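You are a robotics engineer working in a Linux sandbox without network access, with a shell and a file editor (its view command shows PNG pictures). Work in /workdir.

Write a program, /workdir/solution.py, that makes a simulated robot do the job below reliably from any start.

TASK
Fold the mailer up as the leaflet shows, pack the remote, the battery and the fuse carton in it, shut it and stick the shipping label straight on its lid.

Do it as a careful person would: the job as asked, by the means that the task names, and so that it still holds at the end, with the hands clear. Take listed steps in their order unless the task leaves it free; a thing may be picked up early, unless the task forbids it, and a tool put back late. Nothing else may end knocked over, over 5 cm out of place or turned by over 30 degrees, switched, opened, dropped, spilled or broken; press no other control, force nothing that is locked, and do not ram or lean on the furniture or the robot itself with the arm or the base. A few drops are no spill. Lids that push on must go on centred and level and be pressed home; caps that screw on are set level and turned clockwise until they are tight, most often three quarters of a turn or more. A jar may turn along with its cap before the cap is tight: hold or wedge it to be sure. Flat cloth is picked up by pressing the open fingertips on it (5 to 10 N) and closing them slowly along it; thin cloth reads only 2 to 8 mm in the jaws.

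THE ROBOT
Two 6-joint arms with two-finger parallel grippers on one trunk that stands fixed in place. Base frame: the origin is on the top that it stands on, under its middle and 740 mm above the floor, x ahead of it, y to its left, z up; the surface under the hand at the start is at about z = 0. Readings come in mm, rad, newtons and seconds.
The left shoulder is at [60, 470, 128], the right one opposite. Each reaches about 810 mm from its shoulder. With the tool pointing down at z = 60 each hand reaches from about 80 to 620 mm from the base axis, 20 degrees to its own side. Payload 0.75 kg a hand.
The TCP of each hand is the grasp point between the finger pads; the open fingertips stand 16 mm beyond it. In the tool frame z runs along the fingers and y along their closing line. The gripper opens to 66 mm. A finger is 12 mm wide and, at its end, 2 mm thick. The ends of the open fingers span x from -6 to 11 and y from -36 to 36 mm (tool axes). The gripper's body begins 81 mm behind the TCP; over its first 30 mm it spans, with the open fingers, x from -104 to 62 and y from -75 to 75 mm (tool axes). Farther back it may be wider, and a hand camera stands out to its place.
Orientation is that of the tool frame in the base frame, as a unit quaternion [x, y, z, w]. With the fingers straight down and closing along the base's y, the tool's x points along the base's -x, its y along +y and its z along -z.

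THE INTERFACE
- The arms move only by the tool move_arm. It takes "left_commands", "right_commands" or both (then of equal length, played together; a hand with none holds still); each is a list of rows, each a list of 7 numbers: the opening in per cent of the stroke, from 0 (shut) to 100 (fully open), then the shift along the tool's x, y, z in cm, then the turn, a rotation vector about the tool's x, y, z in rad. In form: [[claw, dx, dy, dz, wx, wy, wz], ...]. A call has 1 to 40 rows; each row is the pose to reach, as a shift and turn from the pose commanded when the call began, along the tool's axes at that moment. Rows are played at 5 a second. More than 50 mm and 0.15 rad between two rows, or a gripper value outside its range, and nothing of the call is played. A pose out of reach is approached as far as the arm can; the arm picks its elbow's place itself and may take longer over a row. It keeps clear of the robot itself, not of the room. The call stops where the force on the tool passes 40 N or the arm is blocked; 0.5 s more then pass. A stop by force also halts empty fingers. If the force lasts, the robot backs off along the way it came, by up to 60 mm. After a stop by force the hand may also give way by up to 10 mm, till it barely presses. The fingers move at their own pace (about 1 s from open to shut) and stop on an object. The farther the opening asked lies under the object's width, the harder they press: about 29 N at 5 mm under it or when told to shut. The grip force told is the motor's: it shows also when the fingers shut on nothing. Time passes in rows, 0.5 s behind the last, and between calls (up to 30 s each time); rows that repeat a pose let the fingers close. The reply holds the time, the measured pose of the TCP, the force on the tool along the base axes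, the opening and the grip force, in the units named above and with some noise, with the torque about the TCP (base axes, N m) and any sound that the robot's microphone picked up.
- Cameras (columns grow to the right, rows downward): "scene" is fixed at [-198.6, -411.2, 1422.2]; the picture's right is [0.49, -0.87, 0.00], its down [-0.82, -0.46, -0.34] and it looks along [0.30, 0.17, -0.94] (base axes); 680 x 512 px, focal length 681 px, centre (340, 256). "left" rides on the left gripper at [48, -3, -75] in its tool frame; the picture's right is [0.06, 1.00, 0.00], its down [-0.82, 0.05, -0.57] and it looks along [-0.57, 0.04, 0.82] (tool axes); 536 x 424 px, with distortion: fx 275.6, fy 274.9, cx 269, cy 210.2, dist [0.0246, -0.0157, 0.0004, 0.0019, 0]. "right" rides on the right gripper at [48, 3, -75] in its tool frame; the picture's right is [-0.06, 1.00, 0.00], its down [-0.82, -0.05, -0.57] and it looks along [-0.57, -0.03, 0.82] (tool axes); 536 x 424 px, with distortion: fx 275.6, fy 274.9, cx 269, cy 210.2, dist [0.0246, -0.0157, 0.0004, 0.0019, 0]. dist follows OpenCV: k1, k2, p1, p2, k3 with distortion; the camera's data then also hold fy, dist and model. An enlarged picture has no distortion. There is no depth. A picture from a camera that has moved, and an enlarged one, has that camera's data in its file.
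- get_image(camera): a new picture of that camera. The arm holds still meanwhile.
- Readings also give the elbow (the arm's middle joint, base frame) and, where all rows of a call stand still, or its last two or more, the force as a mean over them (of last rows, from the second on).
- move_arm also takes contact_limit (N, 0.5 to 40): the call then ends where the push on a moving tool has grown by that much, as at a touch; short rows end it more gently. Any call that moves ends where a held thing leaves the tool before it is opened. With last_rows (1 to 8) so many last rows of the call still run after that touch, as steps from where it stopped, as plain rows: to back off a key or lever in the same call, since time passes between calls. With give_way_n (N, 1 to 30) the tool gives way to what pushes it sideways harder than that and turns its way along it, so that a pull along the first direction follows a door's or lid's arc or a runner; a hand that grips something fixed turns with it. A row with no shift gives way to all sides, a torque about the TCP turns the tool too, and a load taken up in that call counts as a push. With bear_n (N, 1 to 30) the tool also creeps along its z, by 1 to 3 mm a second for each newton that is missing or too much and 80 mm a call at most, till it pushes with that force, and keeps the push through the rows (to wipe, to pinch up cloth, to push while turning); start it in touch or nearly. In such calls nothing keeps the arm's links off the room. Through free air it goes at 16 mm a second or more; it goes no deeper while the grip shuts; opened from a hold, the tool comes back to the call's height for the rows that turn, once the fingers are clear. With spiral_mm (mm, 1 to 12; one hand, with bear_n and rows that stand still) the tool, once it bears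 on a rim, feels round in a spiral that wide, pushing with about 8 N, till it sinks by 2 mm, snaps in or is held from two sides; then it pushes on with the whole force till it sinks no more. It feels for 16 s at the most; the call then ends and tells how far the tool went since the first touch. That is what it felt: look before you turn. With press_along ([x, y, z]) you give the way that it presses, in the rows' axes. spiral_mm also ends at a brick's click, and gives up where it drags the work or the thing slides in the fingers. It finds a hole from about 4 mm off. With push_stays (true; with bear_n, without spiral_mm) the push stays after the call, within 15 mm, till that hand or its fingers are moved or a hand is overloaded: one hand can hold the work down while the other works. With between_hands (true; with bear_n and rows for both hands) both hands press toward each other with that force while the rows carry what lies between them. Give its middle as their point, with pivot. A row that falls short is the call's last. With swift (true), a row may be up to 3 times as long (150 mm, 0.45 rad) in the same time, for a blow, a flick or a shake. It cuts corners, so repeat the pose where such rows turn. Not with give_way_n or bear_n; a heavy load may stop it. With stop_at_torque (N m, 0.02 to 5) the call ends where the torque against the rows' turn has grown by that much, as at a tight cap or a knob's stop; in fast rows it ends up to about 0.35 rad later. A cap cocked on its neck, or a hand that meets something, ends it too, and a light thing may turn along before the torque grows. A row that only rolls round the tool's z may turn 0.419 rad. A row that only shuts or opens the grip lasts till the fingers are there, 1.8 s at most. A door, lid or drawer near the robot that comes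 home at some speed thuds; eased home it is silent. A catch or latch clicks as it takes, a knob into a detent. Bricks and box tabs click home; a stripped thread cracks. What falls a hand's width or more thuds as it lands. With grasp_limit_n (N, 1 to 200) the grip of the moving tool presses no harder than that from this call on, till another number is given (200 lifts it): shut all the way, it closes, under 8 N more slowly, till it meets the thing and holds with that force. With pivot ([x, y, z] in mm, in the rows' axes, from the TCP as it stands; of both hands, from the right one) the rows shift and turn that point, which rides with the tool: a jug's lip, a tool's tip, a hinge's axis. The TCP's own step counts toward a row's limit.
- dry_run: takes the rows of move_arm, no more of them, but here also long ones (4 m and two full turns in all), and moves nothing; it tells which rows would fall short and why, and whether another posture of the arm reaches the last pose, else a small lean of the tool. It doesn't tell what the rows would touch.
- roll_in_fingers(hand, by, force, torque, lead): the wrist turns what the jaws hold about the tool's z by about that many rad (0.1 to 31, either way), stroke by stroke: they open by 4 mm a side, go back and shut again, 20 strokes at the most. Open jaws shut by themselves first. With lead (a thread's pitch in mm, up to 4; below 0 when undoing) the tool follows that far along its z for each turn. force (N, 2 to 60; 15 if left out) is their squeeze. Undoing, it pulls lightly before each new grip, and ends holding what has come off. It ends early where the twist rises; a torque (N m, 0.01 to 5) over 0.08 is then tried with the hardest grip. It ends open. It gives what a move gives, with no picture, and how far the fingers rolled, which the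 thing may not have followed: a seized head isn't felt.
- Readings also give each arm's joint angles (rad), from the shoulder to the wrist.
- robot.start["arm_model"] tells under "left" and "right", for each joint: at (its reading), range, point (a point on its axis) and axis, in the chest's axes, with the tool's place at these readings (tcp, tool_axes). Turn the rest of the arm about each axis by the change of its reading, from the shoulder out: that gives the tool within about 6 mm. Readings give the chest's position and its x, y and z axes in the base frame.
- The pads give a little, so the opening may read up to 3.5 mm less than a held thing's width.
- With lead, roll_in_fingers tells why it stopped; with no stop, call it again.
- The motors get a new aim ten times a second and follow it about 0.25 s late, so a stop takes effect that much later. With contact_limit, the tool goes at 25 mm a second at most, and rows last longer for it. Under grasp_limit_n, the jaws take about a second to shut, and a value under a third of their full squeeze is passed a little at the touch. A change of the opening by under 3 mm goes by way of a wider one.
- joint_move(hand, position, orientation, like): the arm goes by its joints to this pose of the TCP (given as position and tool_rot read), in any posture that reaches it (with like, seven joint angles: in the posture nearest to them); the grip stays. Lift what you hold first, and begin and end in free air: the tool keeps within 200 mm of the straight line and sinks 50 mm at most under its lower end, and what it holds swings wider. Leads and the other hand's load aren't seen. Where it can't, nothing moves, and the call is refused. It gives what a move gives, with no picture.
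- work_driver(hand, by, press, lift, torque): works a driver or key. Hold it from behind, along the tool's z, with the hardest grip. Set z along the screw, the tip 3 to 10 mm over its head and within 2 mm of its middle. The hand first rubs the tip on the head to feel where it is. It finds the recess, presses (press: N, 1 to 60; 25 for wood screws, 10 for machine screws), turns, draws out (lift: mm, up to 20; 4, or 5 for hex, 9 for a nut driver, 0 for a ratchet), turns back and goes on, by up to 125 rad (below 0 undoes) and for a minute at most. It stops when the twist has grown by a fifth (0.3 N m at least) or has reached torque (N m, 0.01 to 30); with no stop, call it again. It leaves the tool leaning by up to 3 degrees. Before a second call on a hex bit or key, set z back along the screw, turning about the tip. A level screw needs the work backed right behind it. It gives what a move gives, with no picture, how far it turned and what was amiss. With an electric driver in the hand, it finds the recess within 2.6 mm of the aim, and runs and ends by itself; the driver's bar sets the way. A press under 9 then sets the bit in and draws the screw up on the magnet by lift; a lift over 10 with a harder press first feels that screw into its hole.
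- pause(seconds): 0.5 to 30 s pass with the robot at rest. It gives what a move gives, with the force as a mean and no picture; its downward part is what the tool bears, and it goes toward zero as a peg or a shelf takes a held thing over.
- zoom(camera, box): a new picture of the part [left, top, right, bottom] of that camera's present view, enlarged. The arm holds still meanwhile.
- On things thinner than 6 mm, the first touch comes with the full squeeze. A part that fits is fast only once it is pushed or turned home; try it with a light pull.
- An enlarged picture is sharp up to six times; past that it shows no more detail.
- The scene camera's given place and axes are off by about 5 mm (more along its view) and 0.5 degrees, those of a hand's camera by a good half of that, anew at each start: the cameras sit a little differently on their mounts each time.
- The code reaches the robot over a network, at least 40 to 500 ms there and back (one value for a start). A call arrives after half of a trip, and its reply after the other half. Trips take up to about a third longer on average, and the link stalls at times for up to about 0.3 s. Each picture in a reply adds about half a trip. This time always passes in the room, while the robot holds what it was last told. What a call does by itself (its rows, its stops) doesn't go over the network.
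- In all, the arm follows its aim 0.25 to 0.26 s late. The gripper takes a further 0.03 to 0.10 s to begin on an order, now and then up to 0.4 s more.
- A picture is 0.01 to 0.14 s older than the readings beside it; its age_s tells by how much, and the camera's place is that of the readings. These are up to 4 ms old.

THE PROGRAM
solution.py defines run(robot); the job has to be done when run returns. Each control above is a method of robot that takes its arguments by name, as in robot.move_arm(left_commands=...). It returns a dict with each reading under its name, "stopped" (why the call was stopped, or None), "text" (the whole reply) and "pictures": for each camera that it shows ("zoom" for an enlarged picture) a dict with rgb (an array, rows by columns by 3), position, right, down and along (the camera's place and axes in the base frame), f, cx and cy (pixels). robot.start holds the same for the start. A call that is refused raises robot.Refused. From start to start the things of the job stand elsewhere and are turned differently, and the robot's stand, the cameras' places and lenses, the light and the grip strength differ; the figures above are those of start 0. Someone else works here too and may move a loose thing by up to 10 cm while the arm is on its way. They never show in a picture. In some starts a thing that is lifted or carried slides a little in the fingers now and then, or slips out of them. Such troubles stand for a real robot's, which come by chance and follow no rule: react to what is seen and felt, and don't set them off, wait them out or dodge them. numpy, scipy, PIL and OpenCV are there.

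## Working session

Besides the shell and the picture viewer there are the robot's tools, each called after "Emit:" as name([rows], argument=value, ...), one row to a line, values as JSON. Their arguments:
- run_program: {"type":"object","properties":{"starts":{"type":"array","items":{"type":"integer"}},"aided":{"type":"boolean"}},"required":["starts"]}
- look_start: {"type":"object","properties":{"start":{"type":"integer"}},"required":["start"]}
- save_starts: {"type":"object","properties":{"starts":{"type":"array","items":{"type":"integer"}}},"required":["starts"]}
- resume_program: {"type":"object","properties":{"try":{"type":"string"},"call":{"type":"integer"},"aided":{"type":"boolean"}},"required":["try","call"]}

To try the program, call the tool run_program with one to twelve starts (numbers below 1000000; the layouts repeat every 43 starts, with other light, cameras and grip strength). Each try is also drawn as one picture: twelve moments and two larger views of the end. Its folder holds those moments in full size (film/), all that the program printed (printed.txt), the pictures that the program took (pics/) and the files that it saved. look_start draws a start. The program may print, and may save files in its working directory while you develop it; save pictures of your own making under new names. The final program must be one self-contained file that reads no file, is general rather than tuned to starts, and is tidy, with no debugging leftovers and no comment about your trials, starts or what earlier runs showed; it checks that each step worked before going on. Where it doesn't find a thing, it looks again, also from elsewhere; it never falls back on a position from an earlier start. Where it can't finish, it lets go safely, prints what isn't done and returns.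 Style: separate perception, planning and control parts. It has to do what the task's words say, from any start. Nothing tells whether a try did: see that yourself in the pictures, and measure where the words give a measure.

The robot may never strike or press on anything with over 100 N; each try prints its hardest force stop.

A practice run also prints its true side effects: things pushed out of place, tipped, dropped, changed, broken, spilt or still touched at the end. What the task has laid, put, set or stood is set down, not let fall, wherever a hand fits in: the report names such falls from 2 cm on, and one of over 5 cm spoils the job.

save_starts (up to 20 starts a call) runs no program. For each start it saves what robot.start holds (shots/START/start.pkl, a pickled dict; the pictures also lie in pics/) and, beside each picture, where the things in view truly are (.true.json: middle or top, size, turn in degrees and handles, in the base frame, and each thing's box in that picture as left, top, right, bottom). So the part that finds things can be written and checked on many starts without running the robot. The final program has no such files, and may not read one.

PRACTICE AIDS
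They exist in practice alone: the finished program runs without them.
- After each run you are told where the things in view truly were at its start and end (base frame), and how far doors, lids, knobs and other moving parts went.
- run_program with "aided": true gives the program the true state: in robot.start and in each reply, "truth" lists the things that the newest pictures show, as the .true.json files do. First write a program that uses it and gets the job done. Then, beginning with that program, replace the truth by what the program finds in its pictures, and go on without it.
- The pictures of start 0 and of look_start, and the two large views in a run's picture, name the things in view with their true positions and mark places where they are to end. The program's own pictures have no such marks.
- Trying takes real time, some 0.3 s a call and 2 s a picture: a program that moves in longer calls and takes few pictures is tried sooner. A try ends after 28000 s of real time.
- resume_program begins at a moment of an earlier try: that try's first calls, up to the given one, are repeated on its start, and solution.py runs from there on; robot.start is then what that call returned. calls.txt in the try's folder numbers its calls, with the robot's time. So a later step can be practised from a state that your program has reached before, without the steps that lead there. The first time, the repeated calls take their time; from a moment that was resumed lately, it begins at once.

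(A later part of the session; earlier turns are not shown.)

Emit:
run_program(starts=[59,99,125,133,48,89], aided=true)

```text
start 59: the program ran to its end; ended at 891 s after 354 calls; force stops 0; side effects: none; picture: runs/039_start59/film.png
truly, at the start (base frame, mm): mailer middle [242.0, 31.0, 2.0], turned -77.0 degrees; remote middle [405.0, 337.0, 8.0], turned -149.0 degrees; mailer inside top [246.0, 32.0, 3.0], turned -77.0 degrees; battery middle [31.0, 232.0, 8.0], turned 157.0 degrees; fuse carton middle [196.0, 431.0, 8.0], turned -135.0 degrees; shipping label middle [162.0, -340.0, 75.0], turned -78.0 degrees; leaflet middle [555.0, -330.0, 133.0], turned -78.0 degrees; mailer left inner wall middle [193.0, 237.0, 2.0], turned to 0.0 degrees (shut 90.0, open 0.0); label feeder middle [204.0, -331.0, 38.0], turned -78.0 degrees; mailer left lid wing middle [398.0, 186.0, 2.0], turned to 0.0 degrees (shut 90.0, open 0.0); mailer left back ear middle [305.0, 171.0, 2.0], turned to 0.0 degrees (shut 90.0, open 0.0); mailer left wall top middle [202.0, 200.0, 2.0], turned to 0.0 degrees (shut 90.0, open 0.0); mailer left outer wall middle [211.0, 162.0, 2.0], turned to -0.0 degrees (shut 90.0, open 0.0); mailer lid middle [425.0, 75.0, 2.0], turned to -0.0 degrees (shut 90.0, open 0.0); mailer right inner wall middle [292.0, -174.0, 2.0], turned to 0.0 degrees (shut 90.0, open 0.0); mailer back wall middle [334.0, 53.0, 2.0], turned to -0.0 degrees (shut 90.0, open 0.0)
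truly, at the end (base frame, mm): mailer middle [285.0, 11.0, 2.0], turned -91.0 degrees; remote middle [293.0, 63.0, 11.0], turned 89.0 degrees; mailer inside top [289.0, 11.0, 3.0], turned -91.0 degrees; battery middle [286.0, -39.0, 11.0], turned -92.0 degrees; fuse carton middle [196.0, 431.0, 8.0], turned -135.0 degrees; shipping label middle [162.0, -340.0, 75.0], turned -78.0 degrees; mailer right lid wing middle [353.0, -78.0, 135.0], turned to 88.9 degrees (shut 90.0, open 0.0); mailer left lid wing middle [355.0, 94.0, 135.0], turned to 96.0 degrees (shut 90.0, open 0.0); mailer right wall top middle [283.0, -85.0, 73.0], turned to 78.5 degrees (shut 90.0, open 0.0); mailer left wall top middle [286.0, 106.0, 73.0], turned to 80.7 degrees (shut 90.0, open 0.0); mailer right outer wall middle [283.0, -88.0, 37.0], turned to 89.7 degrees (shut 90.0, open 0.0); mailer right back ear middle [320.0, -85.0, 39.0], turned to 89.6 degrees (shut 90.0, open 0.0); mailer left outer wall middle [286.0, 109.0, 37.0], turned to 89.7 degrees (shut 90.0, open 0.0); mailer right inner wall middle [283.0, -81.0, 39.0], turned to 100.8 degrees (shut 90.0, open 0.0); mailer tuck flap middle [419.0, 9.0, 203.0], turned to -1.4 degrees (shut 90.0, open 0.0); mailer left back ear middle [323.0, 105.0, 39.0], turned to 89.8 degrees (shut 90.0, open 0.0)
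truly, parts that move: mailer left inner wall turns from 90 (shut) to 0 (open) degrees: 0 at the start, -0.1 to 106.9 on the way, 98.6 at the end; mailer left lid wing turns from 90 (shut) to 0 (open) degrees: 0 at the start, 0 to 172 on the way, 96 at the end; mailer left back ear turns from 90 (shut) to 0 (open) degrees: 0 at the start, -1.2 to 138.9 on the way, 89.8 at the end; mailer left wall top turns from 90 (shut) to 0 (open) degrees: 0 at the start, 0 to 90.4 on the way, 80.7 at the end; mailer left outer wall turns from 90 (shut) to 0 (open) degrees: -0 at the start, -0 to 90.4 on the way, 89.7 at the end; mailer lid turns from 90 (shut) to 0 (open) degrees: -0 at the start, -20.1 to 14.8 on the way, -20.1 at the end; mailer right inner wall turns from 90 (shut) to 0 (open) degrees: 0 at the start, 0 to 109.4 on the way, 100.8 at the end; mailer back wall turns from 90 (shut) to 0 (open) degrees: -0 at the start, -0 to 91.1 on the way, 83.2 at the end
Stopped: the fuse carton is not to be seen. Not done: packing the items, shutting the lid, sticking the label on.

start 99: the program ran to its end; ended at 685 s after 284 calls; force stops 1, the hardest at 40 N; side effects: none; picture: runs/039_start99/film.png
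truly, at the start (base frame, mm): mailer middle [183.0, 47.0, 2.0], turned -107.0 degrees; remote middle [447.0, 332.0, 8.0], turned 2.0 degrees; mailer inside top [187.0, 45.0, 3.0], turned -107.0 degrees; battery middle [196.0, 446.0, 8.0], turned -145.0 degrees; fuse carton middle [332.0, 398.0, 8.0], turned 68.0 degrees; shipping label middle [180.0, -285.0, 75.0], turned -124.0 degrees; label feeder middle [216.0, -309.0, 38.0], turned -124.0 degrees; leaflet middle [626.0, -294.0, 133.0], turned -83.0 degrees; mailer left inner wall middle [246.0, 248.0, 2.0], turned to 0.0 degrees (shut 90.0, open 0.0); mailer left wall top middle [235.0, 212.0, 2.0], turned to 0.0 degrees (shut 90.0, open 0.0); mailer right lid wing middle [328.0, -118.0, 2.0], turned to 0.0 degrees (shut 90.0, open 0.0); mailer left back ear middle [309.0, 135.0, 2.0], turned to 0.0 degrees (shut 90.0, open 0.0); mailer left outer wall middle [223.0, 175.0, 2.0], turned to -0.0 degrees (shut 90.0, open 0.0); mailer left lid wing middle [396.0, 99.0, 2.0], turned to 0.0 degrees (shut 90.0, open 0.0)
truly, at the end (base frame, mm): mailer middle [323.0, 14.0, 2.0], turned -84.0 degrees; remote middle [326.0, 65.0, 11.0], turned -84.0 degrees; mailer inside top [327.0, 14.0, 3.0], turned -84.0 degrees; battery middle [196.0, 446.0, 8.0], turned -145.0 degrees; fuse carton middle [332.0, 398.0, 8.0], turned 68.0 degrees; shipping label middle [180.0, -285.0, 75.0], turned -124.0 degrees; mailer right lid wing middle [400.0, -67.0, 135.0], turned to 88.7 degrees (shut 90.0, open 0.0); mailer right wall top middle [333.0, -81.0, 73.0], turned to 85.3 degrees (shut 90.0, open 0.0); mailer right outer wall middle [333.0, -84.0, 37.0], turned to 89.6 degrees (shut 90.0, open 0.0); mailer right back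 ear middle [369.0, -77.0, 38.0], turned to 89.5 degrees (shut 90.0, open 0.0); mailer tuck flap middle [460.0, 27.0, 200.0], turned to -11.8 degrees (shut 90.0, open 0.0); mailer right inner wall middle [332.0, -77.0, 38.0], turned to 94.1 degrees (shut 90.0, open 0.0); mailer right front ear middle [300.0, -84.0, 36.0], turned to 89.5 degrees (shut 90.0, open 0.0); mailer lid middle [415.0, 23.0, 124.0], turned to -20.0 degrees (shut 90.0, open 0.0); label feeder middle [216.0, -309.0, 38.0], turned -124.0 degrees; leaflet middle [626.0, -294.0, 133.0], turned -83.0 degrees
truly, parts that move: mailer left inner wall turns from 90 (shut) to 0 (open) degrees: 0 at the start, 0 to 102.4 on the way, 95.2 at the end; mailer left wall top turns from 90 (shut) to 0 (open) degrees: 0 at the start, 0 to 99.2 on the way, 84.2 at the end; mailer right lid wing turns from 90 (shut) to 0 (open) degrees: 0 at the start, 0 to 161.1 on the way, 88.7 at the end; mailer left back ear turns from 90 (shut) to 0 (open) degrees: 0 at the start, -1 to 141.7 on the way, 89.5 at the end; mailer left outer wall turns from 90 (shut) to 0 (open) degrees: -0 at the start, -0 to 90.4 on the way, 89.6 at the end; mailer left lid wing turns from 90 (shut) to 0 (open) degrees: 0 at the start, 0 to 163.3 on the way, 90.2 at the end; mailer left front ear turns from 90 (shut) to 0 (open) degrees: -0 at the start, -22.5 to 144.6 on the way, 89.5 at the end; mailer right inner wall turns from 90 (shut) to 0 (open) degrees: 0 at the start, -0.1 to 96.2 on the way, 94.1 at the end
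Stopped: a pose is out of reach. Not done: packing the items, shutting the lid, sticking the label on.

start 125: the program ran to its end; ended at 992 s after 402 calls; force stops 1, the hardest at 45 N; side effects: none; picture: runs/039_start125/film.png
truly, at the start (base frame, mm): mailer middle [392.0, 59.0, 2.0], turned 98.0 degrees; remote middle [113.0, 279.0, 8.0], turned 117.0 degrees; mailer inside top [388.0, 58.0, 3.0], turned 98.0 degrees; battery middle [229.0, 303.0, 8.0], turned 84.0 degrees; fuse carton middle [230.0, 546.0, 8.0], turned 87.0 degrees; shipping label middle [122.0, -225.0, 75.0], turned -78.0 degrees; leaflet middle [539.0, -398.0, 133.0], turned -75.0 degrees; mailer right inner wall middle [362.0, 268.0, 2.0], turned to 0.0 degrees (shut 90.0, open 0.0); mailer right wall top middle [367.0, 230.0, 2.0], turned to 0.0 degrees (shut 90.0, open 0.0); mailer left inner wall middle [422.0, -150.0, 2.0], turned to 0.0 degrees (shut 90.0, open 0.0); label feeder middle [165.0, -216.0, 38.0], turned -78.0 degrees; mailer right outer wall middle [373.0, 191.0, 2.0], turned to -0.0 degrees (shut 90.0, open 0.0); mailer right front ear middle [467.0, 192.0, 2.0], turned to -0.0 degrees (shut 90.0, open 0.0); mailer right back ear middle [282.0, 166.0, 2.0], turned to 0.0 degrees (shut 90.0, open 0.0); mailer left wall top middle [416.0, -112.0, 2.0], turned to 0.0 degrees (shut 90.0, open 0.0); mailer right lid wing middle [190.0, 144.0, 2.0], turned to 0.0 degrees (shut 90.0, open 0.0)
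truly, at the end (base frame, mm): mailer middle [198.0, 64.0, 2.0], turned -50.0 degrees; remote middle [170.0, 106.0, 11.0], turned 128.0 degrees; mailer inside top [201.0, 67.0, 3.0], turned -50.0 degrees; battery middle [234.0, 20.0, 11.0], turned -50.0 degrees; fuse carton middle [206.0, 63.0, 11.0], turned -51.0 degrees; shipping label middle [122.0, -225.0, 75.0], turned -78.0 degrees; mailer tuck flap middle [153.0, 27.0, 162.0], turned to -9.2 degrees (shut 90.0, open 0.0); label feeder middle [165.0, -216.0, 38.0], turned -78.0 degrees; mailer right lid wing middle [251.0, -6.0, 84.0], turned to 88.5 degrees (shut 90.0, open 0.0); mailer right wall top middle [259.0, -9.0, 73.0], turned to 80.7 degrees (shut 90.0, open 0.0); mailer right front ear middle [233.0, -30.0, 36.0], turned to 89.5 degrees (shut 90.0, open 0.0); mailer left lid wing middle [140.0, 127.0, 85.0], turned to 94.3 degrees (shut 90.0, open 0.0); mailer left wall top middle [137.0, 137.0, 73.0], turned to 82.0 degrees (shut 90.0, open 0.0); mailer lid middle [207.0, 71.0, 106.0], turned to 53.3 degrees (shut 90.0, open 0.0); mailer right outer wall middle [261.0, -12.0, 37.0], turned to 89.7 degrees (shut 90.0, open 0.0); mailer right inner wall middle [256.0, -6.0, 39.0], turned to 98.6 degrees (shut 90.0, open 0.0)
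truly, parts that move: mailer right inner wall turns from 90 (shut) to 0 (open) degrees: 0 at the start, -0.2 to 107.7 on the way, 98.6 at the end; mailer right wall top turns from 90 (shut) to 0 (open) degrees: 0 at the start, -0.4 to 93.5 on the way, 80.7 at the end; mailer left inner wall turns from 90 (shut) to 0 (open) degrees: 0 at the start, 0 to 105.1 on the way, 97.3 at the end; mailer right outer wall turns from 90 (shut) to 0 (open) degrees: -0 at the start, -0.2 to 90.4 on the way, 89.7 at the end; mailer right front ear turns from 90 (shut) to 0 (open) degrees: -0 at the start, -27.9 to 144.5 on the way, 89.5 at the end; mailer right back ear turns from 90 (shut) to 0 (open) degrees: 0 at the start, -10.3 to 137.9 on the way, 89.5 at the end; mailer left wall top turns from 90 (shut) to 0 (open) degrees: 0 at the start, 0 to 97.2 on the way, 82 at the end; mailer right lid wing turns from 90 (shut) to 0 (open) degrees: 0 at the start, 0 to 160.1 on the way, 88.5 at the end
Stopped: this kept failing: crease lid right. Not done: shutting the lid, sticking the label on.

start 133: the program ran to its end; ended at 1005 s after 400 calls; force stops 1, the hardest at 40 N; side effects: none; picture: runs/039_start133/film.png
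truly, at the start (base frame, mm): mailer middle [183.0, 84.0, 2.0], turned -116.0 degrees; remote middle [455.0, 262.0, 8.0], turned -47.0 degrees; mailer inside top [187.0, 82.0, 3.0], turned -116.0 degrees; battery middle [329.0, 361.0, 8.0], turned -73.0 degrees; fuse carton middle [160.0, 328.0, 8.0], turned 164.0 degrees; shipping label middle [290.0, -330.0, 75.0], turned -82.0 degrees; label feeder middle [333.0, -324.0, 38.0], turned -82.0 degrees; leaflet middle [614.0, -393.0, 133.0], turned -95.0 degrees; mailer left inner wall middle [275.0, 274.0, 2.0], turned to 0.0 degrees (shut 90.0, open 0.0); mailer left wall top middle [259.0, 240.0, 2.0], turned to 0.0 degrees (shut 90.0, open 0.0); mailer left outer wall middle [242.0, 205.0, 2.0], turned to -0.0 degrees (shut 90.0, open 0.0); mailer left back ear middle [320.0, 152.0, 2.0], turned to 0.0 degrees (shut 90.0, open 0.0); mailer left front ear middle [152.0, 234.0, 2.0], turned to -0.0 degrees (shut 90.0, open 0.0); mailer left lid wing middle [401.0, 104.0, 2.0], turned to 0.0 degrees (shut 90.0, open 0.0); mailer right lid wing middle [302.0, -100.0, 2.0], turned to 0.0 degrees (shut 90.0, open 0.0)
truly, at the end (base frame, mm): mailer middle [331.0, 23.0, 2.0], turned -73.0 degrees; remote middle [323.0, 73.0, 11.0], turned 106.0 degrees; mailer inside top [335.0, 24.0, 3.0], turned -73.0 degrees; battery middle [350.0, -36.0, 11.0], turned 107.0 degrees; fuse carton middle [338.0, 16.0, 11.0], turned 106.0 degrees; shipping label middle [342.0, 8.0, 72.0], turned -74.0 degrees; mailer right wall top middle [359.0, -69.0, 73.0], turned to 83.6 degrees (shut 90.0, open 0.0); mailer left wall top middle [304.0, 114.0, 73.0], turned to 84.7 degrees (shut 90.0, open 0.0); mailer right outer wall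 middle [360.0, -72.0, 37.0], turned to 89.6 degrees (shut 90.0, open 0.0); mailer right lid wing middle [358.0, -61.0, 44.0], turned to 89.2 degrees (shut 90.0, open 0.0); mailer left outer wall middle [303.0, 117.0, 37.0], turned to 89.6 degrees (shut 90.0, open 0.0); label feeder middle [333.0, -324.0, 38.0], turned -82.0 degrees; mailer right inner wall middle [358.0, -65.0, 38.0], turned to 95.8 degrees (shut 90.0, open 0.0); mailer left lid wing middle [308.0, 105.0, 44.0], turned to 92.0 degrees (shut 90.0, open 0.0); mailer right back ear middle [389.0, -59.0, 35.0], turned to 89.5 degrees (shut 90.0, open 0.0); mailer left inner wall middle [305.0, 110.0, 38.0], turned to 94.7 degrees (shut 90.0, open 0.0)
truly, parts that move: mailer left inner wall turns from 90 (shut) to 0 (open) degrees: 0 at the start, 0 to 99.1 on the way, 94.7 at the end; mailer left wall top turns from 90 (shut) to 0 (open) degrees: 0 at the start, 0 to 99.4 on the way, 84.7 at the end; mailer left outer wall turns from 90 (shut) to 0 (open) degrees: -0 at the start, -0 to 90.4 on the way, 89.6 at the end; mailer left back ear turns from 90 (shut) to 0 (open) degrees: 0 at the start, -1.1 to 139.1 on the way, 89.5 at the end; mailer left front ear turns from 90 (shut) to 0 (open) degrees: -0 at the start, -14.6 to 150 on the way, 89.5 at the end; mailer left lid wing turns from 90 (shut) to 0 (open) degrees: 0 at the start, 0 to 166.7 on the way, 92 at the end; mailer right lid wing turns from 90 (shut) to 0 (open) degrees: 0 at the start, 0 to 159.4 on the way, 89.2 at the end; mailer front wall turns from 90 (shut) to 0 (open) degrees: 0 at the start, 0 to 142 on the way, 87.7 at the end

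start 48: the program ran to its end; ended at 257 s after 106 calls; force stops 0; side effects: none; picture: runs/039_start48/film.png
truly, at the start (base frame, mm): mailer middle [178.0, -126.0, 2.0], turned 152.0 degrees; remote middle [367.0, -450.0, 8.0], turned 20.0 degrees; mailer inside top [176.0, -130.0, 3.0], turned 152.0 degrees; battery middle [232.0, -427.0, 8.0], turned -34.0 degrees; fuse carton middle [633.0, -272.0, 8.0], turned 61.0 degrees; shipping label middle [38.0, 272.0, 75.0], turned 166.0 degrees; mailer left lid wing middle [189.0, -345.0, 2.0], turned to 0.0 degrees (shut 90.0, open 0.0); mailer left back ear middle [241.0, -266.0, 2.0], turned to 0.0 degrees (shut 90.0, open 0.0); mailer left inner wall middle [364.0, -226.0, 2.0], turned to 0.0 degrees (shut 90.0, open 0.0); mailer left wall top middle [330.0, -208.0, 2.0], turned to 0.0 degrees (shut 90.0, open 0.0); mailer left outer wall middle [296.0, -190.0, 2.0], turned to -0.0 degrees (shut 90.0, open 0.0); mailer lid middle [89.0, -292.0, 2.0], turned to -0.0 degrees (shut 90.0, open 0.0); mailer back wall middle [133.0, -210.0, 2.0], turned to -0.0 degrees (shut 90.0, open 0.0); mailer tuck flap middle [47.0, -370.0, 2.0], turned to -0.0 degrees (shut 90.0, open 0.0); mailer left front ear middle [329.0, -102.0, 2.0], turned to -0.0 degrees (shut 90.0, open 0.0)
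truly, at the end (base frame, mm): mailer middle [299.0, -71.0, 2.0], turned -101.0 degrees; remote middle [367.0, -450.0, 8.0], turned 20.0 degrees; mailer inside top [303.0, -72.0, 3.0], turned -101.0 degrees; battery middle [269.0, -484.0, 8.0], turned -64.0 degrees; fuse carton middle [633.0, -272.0, 8.0], turned 61.0 degrees; shipping label middle [38.0, 272.0, 75.0], turned 166.0 degrees; mailer left lid wing middle [399.0, 25.0, 128.0], turned to 0.6 degrees (shut 90.0, open 0.0); mailer tuck flap middle [398.0, -90.0, 215.0], turned to -12.6 degrees (shut 90.0, open 0.0); mailer left back ear middle [386.0, 36.0, 35.0], turned to -1.4 degrees (shut 90.0, open 0.0); mailer left inner wall middle [338.0, 136.0, 2.0], turned to 0.2 degrees (shut 90.0, open 0.0); mailer left front ear middle [253.0, 60.0, 34.0], turned to -8.8 degrees (shut 90.0, open 0.0); mailer left wall top middle [331.0, 99.0, 2.0], turned to -0.3 degrees (shut 90.0, open 0.0); mailer lid middle [378.0, -86.0, 128.0], turned to 1.3 degrees (shut 90.0, open 0.0); mailer right lid wing middle [353.0, -196.0, 129.0], turned to 10.4 degrees (shut 90.0, open 0.0); mailer left outer wall middle [324.0, 60.0, 2.0], turned to 0.0 degrees (shut 90.0, open 0.0); mailer right inner wall middle [260.0, -279.0, 2.0], turned to 0.1 degrees (shut 90.0, open 0.0)
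truly, parts that move: mailer left lid wing turns from 90 (shut) to 0 (open) degrees: 0 at the start, 0 to 0.6 on the way, 0.6 at the end; mailer left back ear turns from 90 (shut) to 0 (open) degrees: 0 at the start, -10.7 to 0.7 on the way, -1.4 at the end; mailer left inner wall turns from 90 (shut) to 0 (open) degrees: 0 at the start, 0 to 0.3 on the way, 0.2 at the end; mailer left wall top turns from 90 (shut) to 0 (open) degrees: 0 at the start, -0.3 to 0.2 on the way, -0.3 at the end; mailer left outer wall turns from 90 (shut) to 0 (open) degrees: -0 at the start, -0.6 to 0.8 on the way, 0 at the end; mailer lid turns from 90 (shut) to 0 (open) degrees: -0 at the start, -0.1 to 12.2 on the way, 1.3 at the end; mailer back wall turns from 90 (shut) to 0 (open) degrees: -0 at the start, -0 to 44.7 on the way, 16.5 at the end; mailer tuck flap turns from 90 (shut) to 0 (open) degrees: -0 at the start, -29.9 to -0 on the way, -12.6 at the end
Stopped: this kept failing: look at the remote. Not done: folding the mailer, packing the items, shutting the lid, sticking the label on.

start 89: the program ran to its end; ended at 1019 s after 392 calls; force stops 0; side effects: none; picture: runs/039_start89/film.png
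truly, at the start (base frame, mm): mailer middle [204.0, -16.0, 2.0], turned -108.0 degrees; remote middle [372.0, 279.0, 8.0], turned -98.0 degrees; mailer inside top [208.0, -17.0, 3.0], turned -108.0 degrees; battery middle [459.0, 131.0, 8.0], turned 173.0 degrees; fuse carton middle [169.0, 278.0, 8.0], turned 27.0 degrees; shipping label middle [226.0, -418.0, 75.0], turned -113.0 degrees; mailer lid middle [382.0, -74.0, 2.0], turned to -0.0 degrees (shut 90.0, open 0.0); mailer back wall middle [294.0, -45.0, 2.0], turned to -0.0 degrees (shut 90.0, open 0.0); mailer right lid wing middle [347.0, -182.0, 2.0], turned to 0.0 degrees (shut 90.0, open 0.0); mailer left inner wall middle [269.0, 185.0, 2.0], turned to 0.0 degrees (shut 90.0, open 0.0); mailer right back ear middle [255.0, -160.0, 2.0], turned to 0.0 degrees (shut 90.0, open 0.0); mailer tuck flap middle [467.0, -101.0, 2.0], turned to -0.0 degrees (shut 90.0, open 0.0); mailer left wall top middle [258.0, 149.0, 2.0], turned to 0.0 degrees (shut 90.0, open 0.0); mailer left lid wing middle [417.0, 34.0, 2.0], turned to 0.0 degrees (shut 90.0, open 0.0); mailer left back ear middle [330.0, 71.0, 2.0], turned to 0.0 degrees (shut 90.0, open 0.0); mailer left outer wall middle [246.0, 112.0, 2.0], turned to -0.0 degrees (shut 90.0, open 0.0)
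truly, at the end (base frame, mm): mailer middle [317.0, 26.0, 2.0], turned -80.0 degrees; remote middle [316.0, 79.0, 11.0], turned 100.0 degrees; mailer inside top [321.0, 26.0, 3.0], turned -80.0 degrees; battery middle [327.0, -36.0, 11.0], turned -81.0 degrees; fuse carton middle [319.0, 19.0, 11.0], turned -82.0 degrees; shipping label middle [318.0, 14.0, 72.0], turned 107.0 degrees; mailer right wall top middle [333.0, -68.0, 72.0], turned to 93.1 degrees (shut 90.0, open 0.0); mailer left wall top middle [301.0, 120.0, 73.0], turned to 85.8 degrees (shut 90.0, open 0.0); mailer right outer wall middle [333.0, -71.0, 37.0], turned to 89.6 degrees (shut 90.0, open 0.0); mailer right lid wing middle [335.0, -59.0, 44.0], turned to 90.8 degrees (shut 90.0, open 0.0); mailer left outer wall middle [301.0, 123.0, 37.0], turned to 89.6 degrees (shut 90.0, open 0.0); mailer right back ear middle [365.0, -63.0, 36.0], turned to 89.5 degrees (shut 90.0, open 0.0); mailer right inner wall middle [332.0, -64.0, 37.0], turned to 86.3 degrees (shut 90.0, open 0.0); mailer left lid wing middle [306.0, 110.0, 44.0], turned to 93.8 degrees (shut 90.0, open 0.0); mailer right front ear middle [299.0, -74.0, 37.0], turned to 89.5 degrees (shut 90.0, open 0.0); mailer left inner wall middle [302.0, 116.0, 38.0], turned to 93.6 degrees (shut 90.0, open 0.0)
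truly, parts that move: mailer lid turns from 90 (shut) to 0 (open) degrees: -0 at the start, -20.3 to 97.5 on the way, 93 at the end; mailer back wall turns from 90 (shut) to 0 (open) degrees: -0 at the start, -0 to 91.1 on the way, 89.2 at the end; mailer right lid wing turns from 90 (shut) to 0 (open) degrees: 0 at the start, 0 to 164.1 on the way, 90.8 at the end; mailer left inner wall turns from 90 (shut) to 0 (open) degrees: 0 at the start, -0.1 to 99.5 on the way, 93.6 at the end; mailer right back ear turns from 90 (shut) to 0 (open) degrees: 0 at the start, -6.7 to 139.4 on the way, 89.5 at the end; mailer tuck flap turns from 90 (shut) to 0 (open) degrees: -0 at the start, -2 to 107.7 on the way, 86.4 at the end; mailer left wall top turns from 90 (shut) to 0 (open) degrees: 0 at the start, 0 to 99.3 on the way, 85.8 at the end; mailer left lid wing turns from 90 (shut) to 0 (open) degrees: 0 at the start, 0 to 169.6 on the way, 93.8 at the end
Stopped: the label is not seen to lie straight on the lid. Not done: sticking the label on.
```

```bash
cd /workdir; cp -r src /tmp/src039; for s in 133 89; do echo == $s; sed -n '/@.* lean_lid/,$p' runs/039_start$s/out.txt | grep -v 'saw .* err' | cut -c1-170; done
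```

```text
== 133
@267 lean_lid
  by right slack 20
  #276 681s (271,2,-88.0) d(-0,-0,0.0) B84 L-22
@276 pack
  label (14, ('right', (60, 0, 0), 0))
  slide to [315.  15. -83.]
  #285 705s (312,14,-83.3) d(0,-3,-0.3) 
  #303 748s (312,15,-83.3) d(-0,-0,0.0) 
  in box remote (-45,5,-176.7)
  #321 794s (312,14,-83.3) d(0,0,-0.1) 
  in box battery (51,-2,178.3)
  #340 836s (312,15,-83.3) d(-0,-0,0.1) 
  in box fuse carton (7,3,-171.7)
   rem[-51   7  11] 179 t0 bat[56  1 11] -179 t0 fus[ 4  2 11] 180 t0 shi[340 -66  75] 1 t0
@340 crease_lid
  by left slack 18
  #354 876s (312,14,-83.5) d(0,-0,-0.2) F91 L43 T58
@354 tuck_in
  by right slack 35
  #362 896s (312,15,-83.4) d(-0,0,0.0) F88 L71 T96
@362 press_lid
  by right slack 53
  #371 918s (312,15,-83.4) d(-0,-0,0.1) L99 T83
@371 stick
  label fit (-1,-1,2.7)
  label (14, ('right', (60, 0, 0), 0))
  label fit (-1,1,-0.5)
  #395 978s (331,21,-73.8) d(-4,20,9.6) F92 B91 L92 T89 ERR(0,-0,-0.1) F5
  #398 983s (331,21,-73.6) d(-0,0,0.2) F93 B91 L90 T78 doubt0.05
  #400 983s (331,21,-73.6) d(-0,-0,0.0) F93 B91 L92 T79 doubt0.03
  label fit (3,5,-1.7)
  label fit (1,6,0.7)
   rem[-50   7  11] 179 t0 bat[62  1 11] -180 t0 fus[ 8  4 11] 179 t0 shi[17  6 72] -1 t2
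END 983s real 2010s F88 B91 L91 T88 oR90 rR84 iR96 beR90 feR90 wR89 oL90 rL85 iL95 beL90 feL90 wL92
== 89
@226 lean_lid
  by left slack 14
  #235 583s (312,65,-82.4) d(0,-0,-0.1) B84 L-22
@235 pack
  label (6, ('right', (52, -45, 0), 1))
  slide to [285.  30. -90.]
  #244 606s (284,31,-89.6) d(-1,-1,0.4) 
  #262 648s (284,31,-89.6) d(0,-0,0.0) 
  in box remote (-45,9,179.6)
  #282 703s (284,31,-89.6) d(-0,0,-0.0) 
  in box battery (55,-0,179.6)
  #300 740s (284,31,-89.6) d(-0,0,0.0) 
  in box fuse carton (7,0,-165.4)
   rem[-51   7  11] 180 t0 bat[58  2 11] 1 t0 fus[ 6  1 11] -0 t0 shi[450 -63  75] -23 t0
@300 crease_lid
  by left slack 24
  #314 781s (284,30,-89.8) d(1,0,-0.2) F91 L42 T60
@314 tuck_in
  by left slack 33
  #322 803s (291,29,-93.8) d(1,7,-3.9) F86 L77 T94 wL90
@322 press_lid
  by left slack 69
  #331 825s (292,29,-93.8) d(-1,0,-0.1) L96 T69
@331 tuck_in
  by left slack 10
  #339 854s (292,29,-94.1) d(0,0,-0.3) F97 L96 T74 wR76 ERR(-1,-0,0.1) wR-15
@339 stick
  label fit (3,-1,1.8)
  label (3, ('right', (50, -65, 180), 1))
  label fit (3,-0,-0.3)
  #364 924s (314,26,-80.6) d(2,22,13.5) T89 ERR(-0,-0,-0.0) F7 wR-15
  #367 934s (314,26,-80.3) d(0,0,0.3) F92 T66 wR89 wL94
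@367 tuck_in
  by right slack 22
  #375 959s (313,26,-80.3) d(-0,-0,0.0) L96 T67
@375 tuck_in
  by right slack 22
  #383 987s (314,25,-80.4) d(2,-0,-0.1) L94 T68
@383 tuck_in
  by right slack 21
  #391 1013s (314,25,-80.2) d(-0,0,0.2) F95 L93 T94
  label fit (-2,-4,6.0)
  label fit (-3,-3,9.1)
END 1019s real 2037s F87 B89 L93 T86 oR90 rR93 iR86 beR90 feR90 wR91 oL90 rL86 iL94 beL90 feL90 wL94
```

View /workdir/runs/039_start89/film.png

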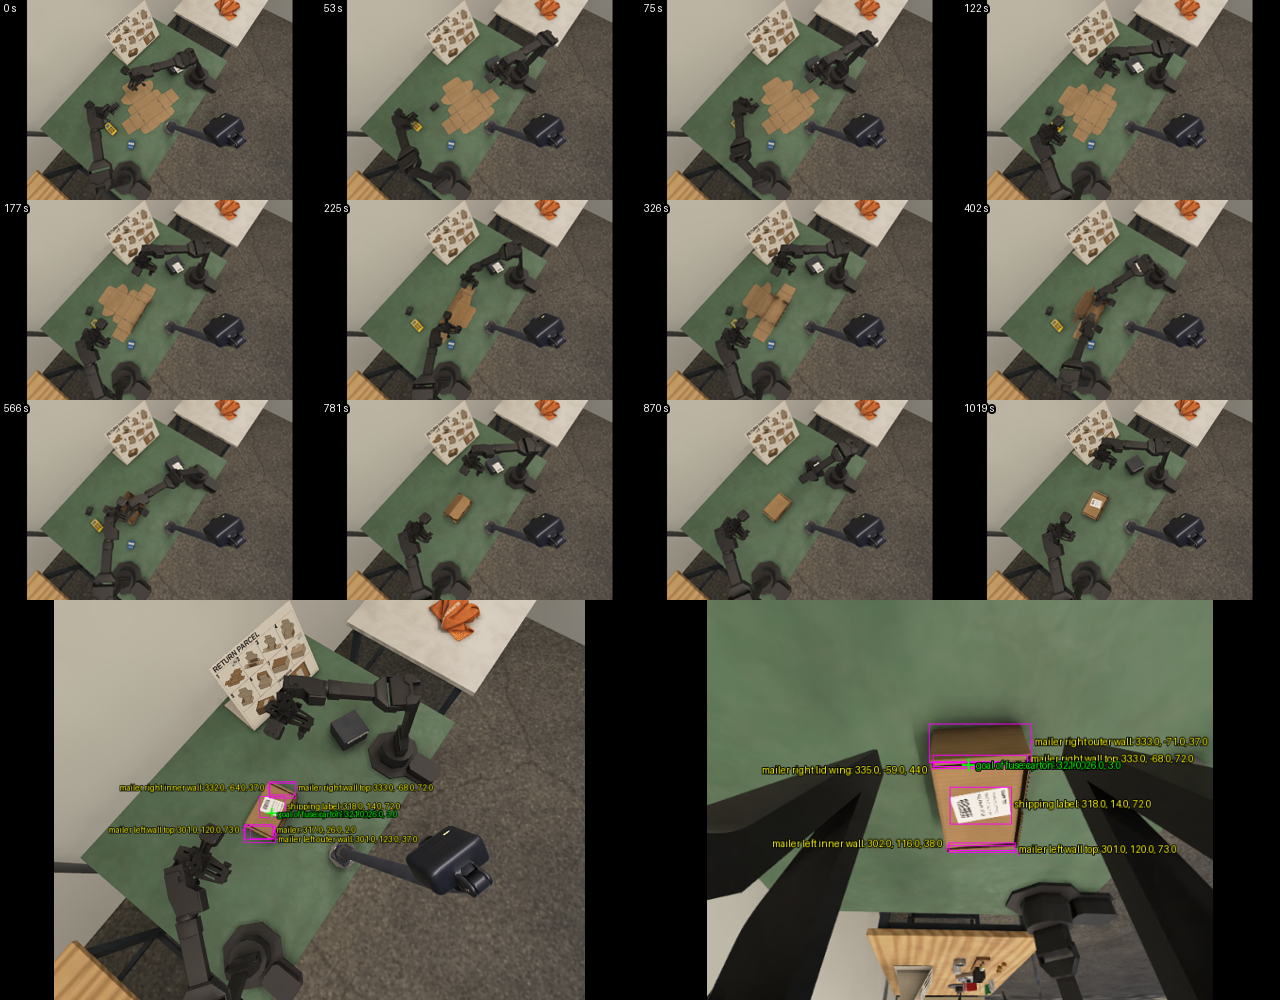

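```bash
cd /workdir && ls && wc -l src/*
```

```text
__pycache__
exp
mk.sh
old
pics
runs
shots
solution.py
src
start0
state
tools
   250 src/10_geometry.py
   315 src/20_perception.py
   212 src/25_mailer.py
   301 src/30_planning.py
   340 src/33_steps.py
   216 src/36_handling.py
   193 src/40_control.py
   369 src/50_job.py
  2196 total
```

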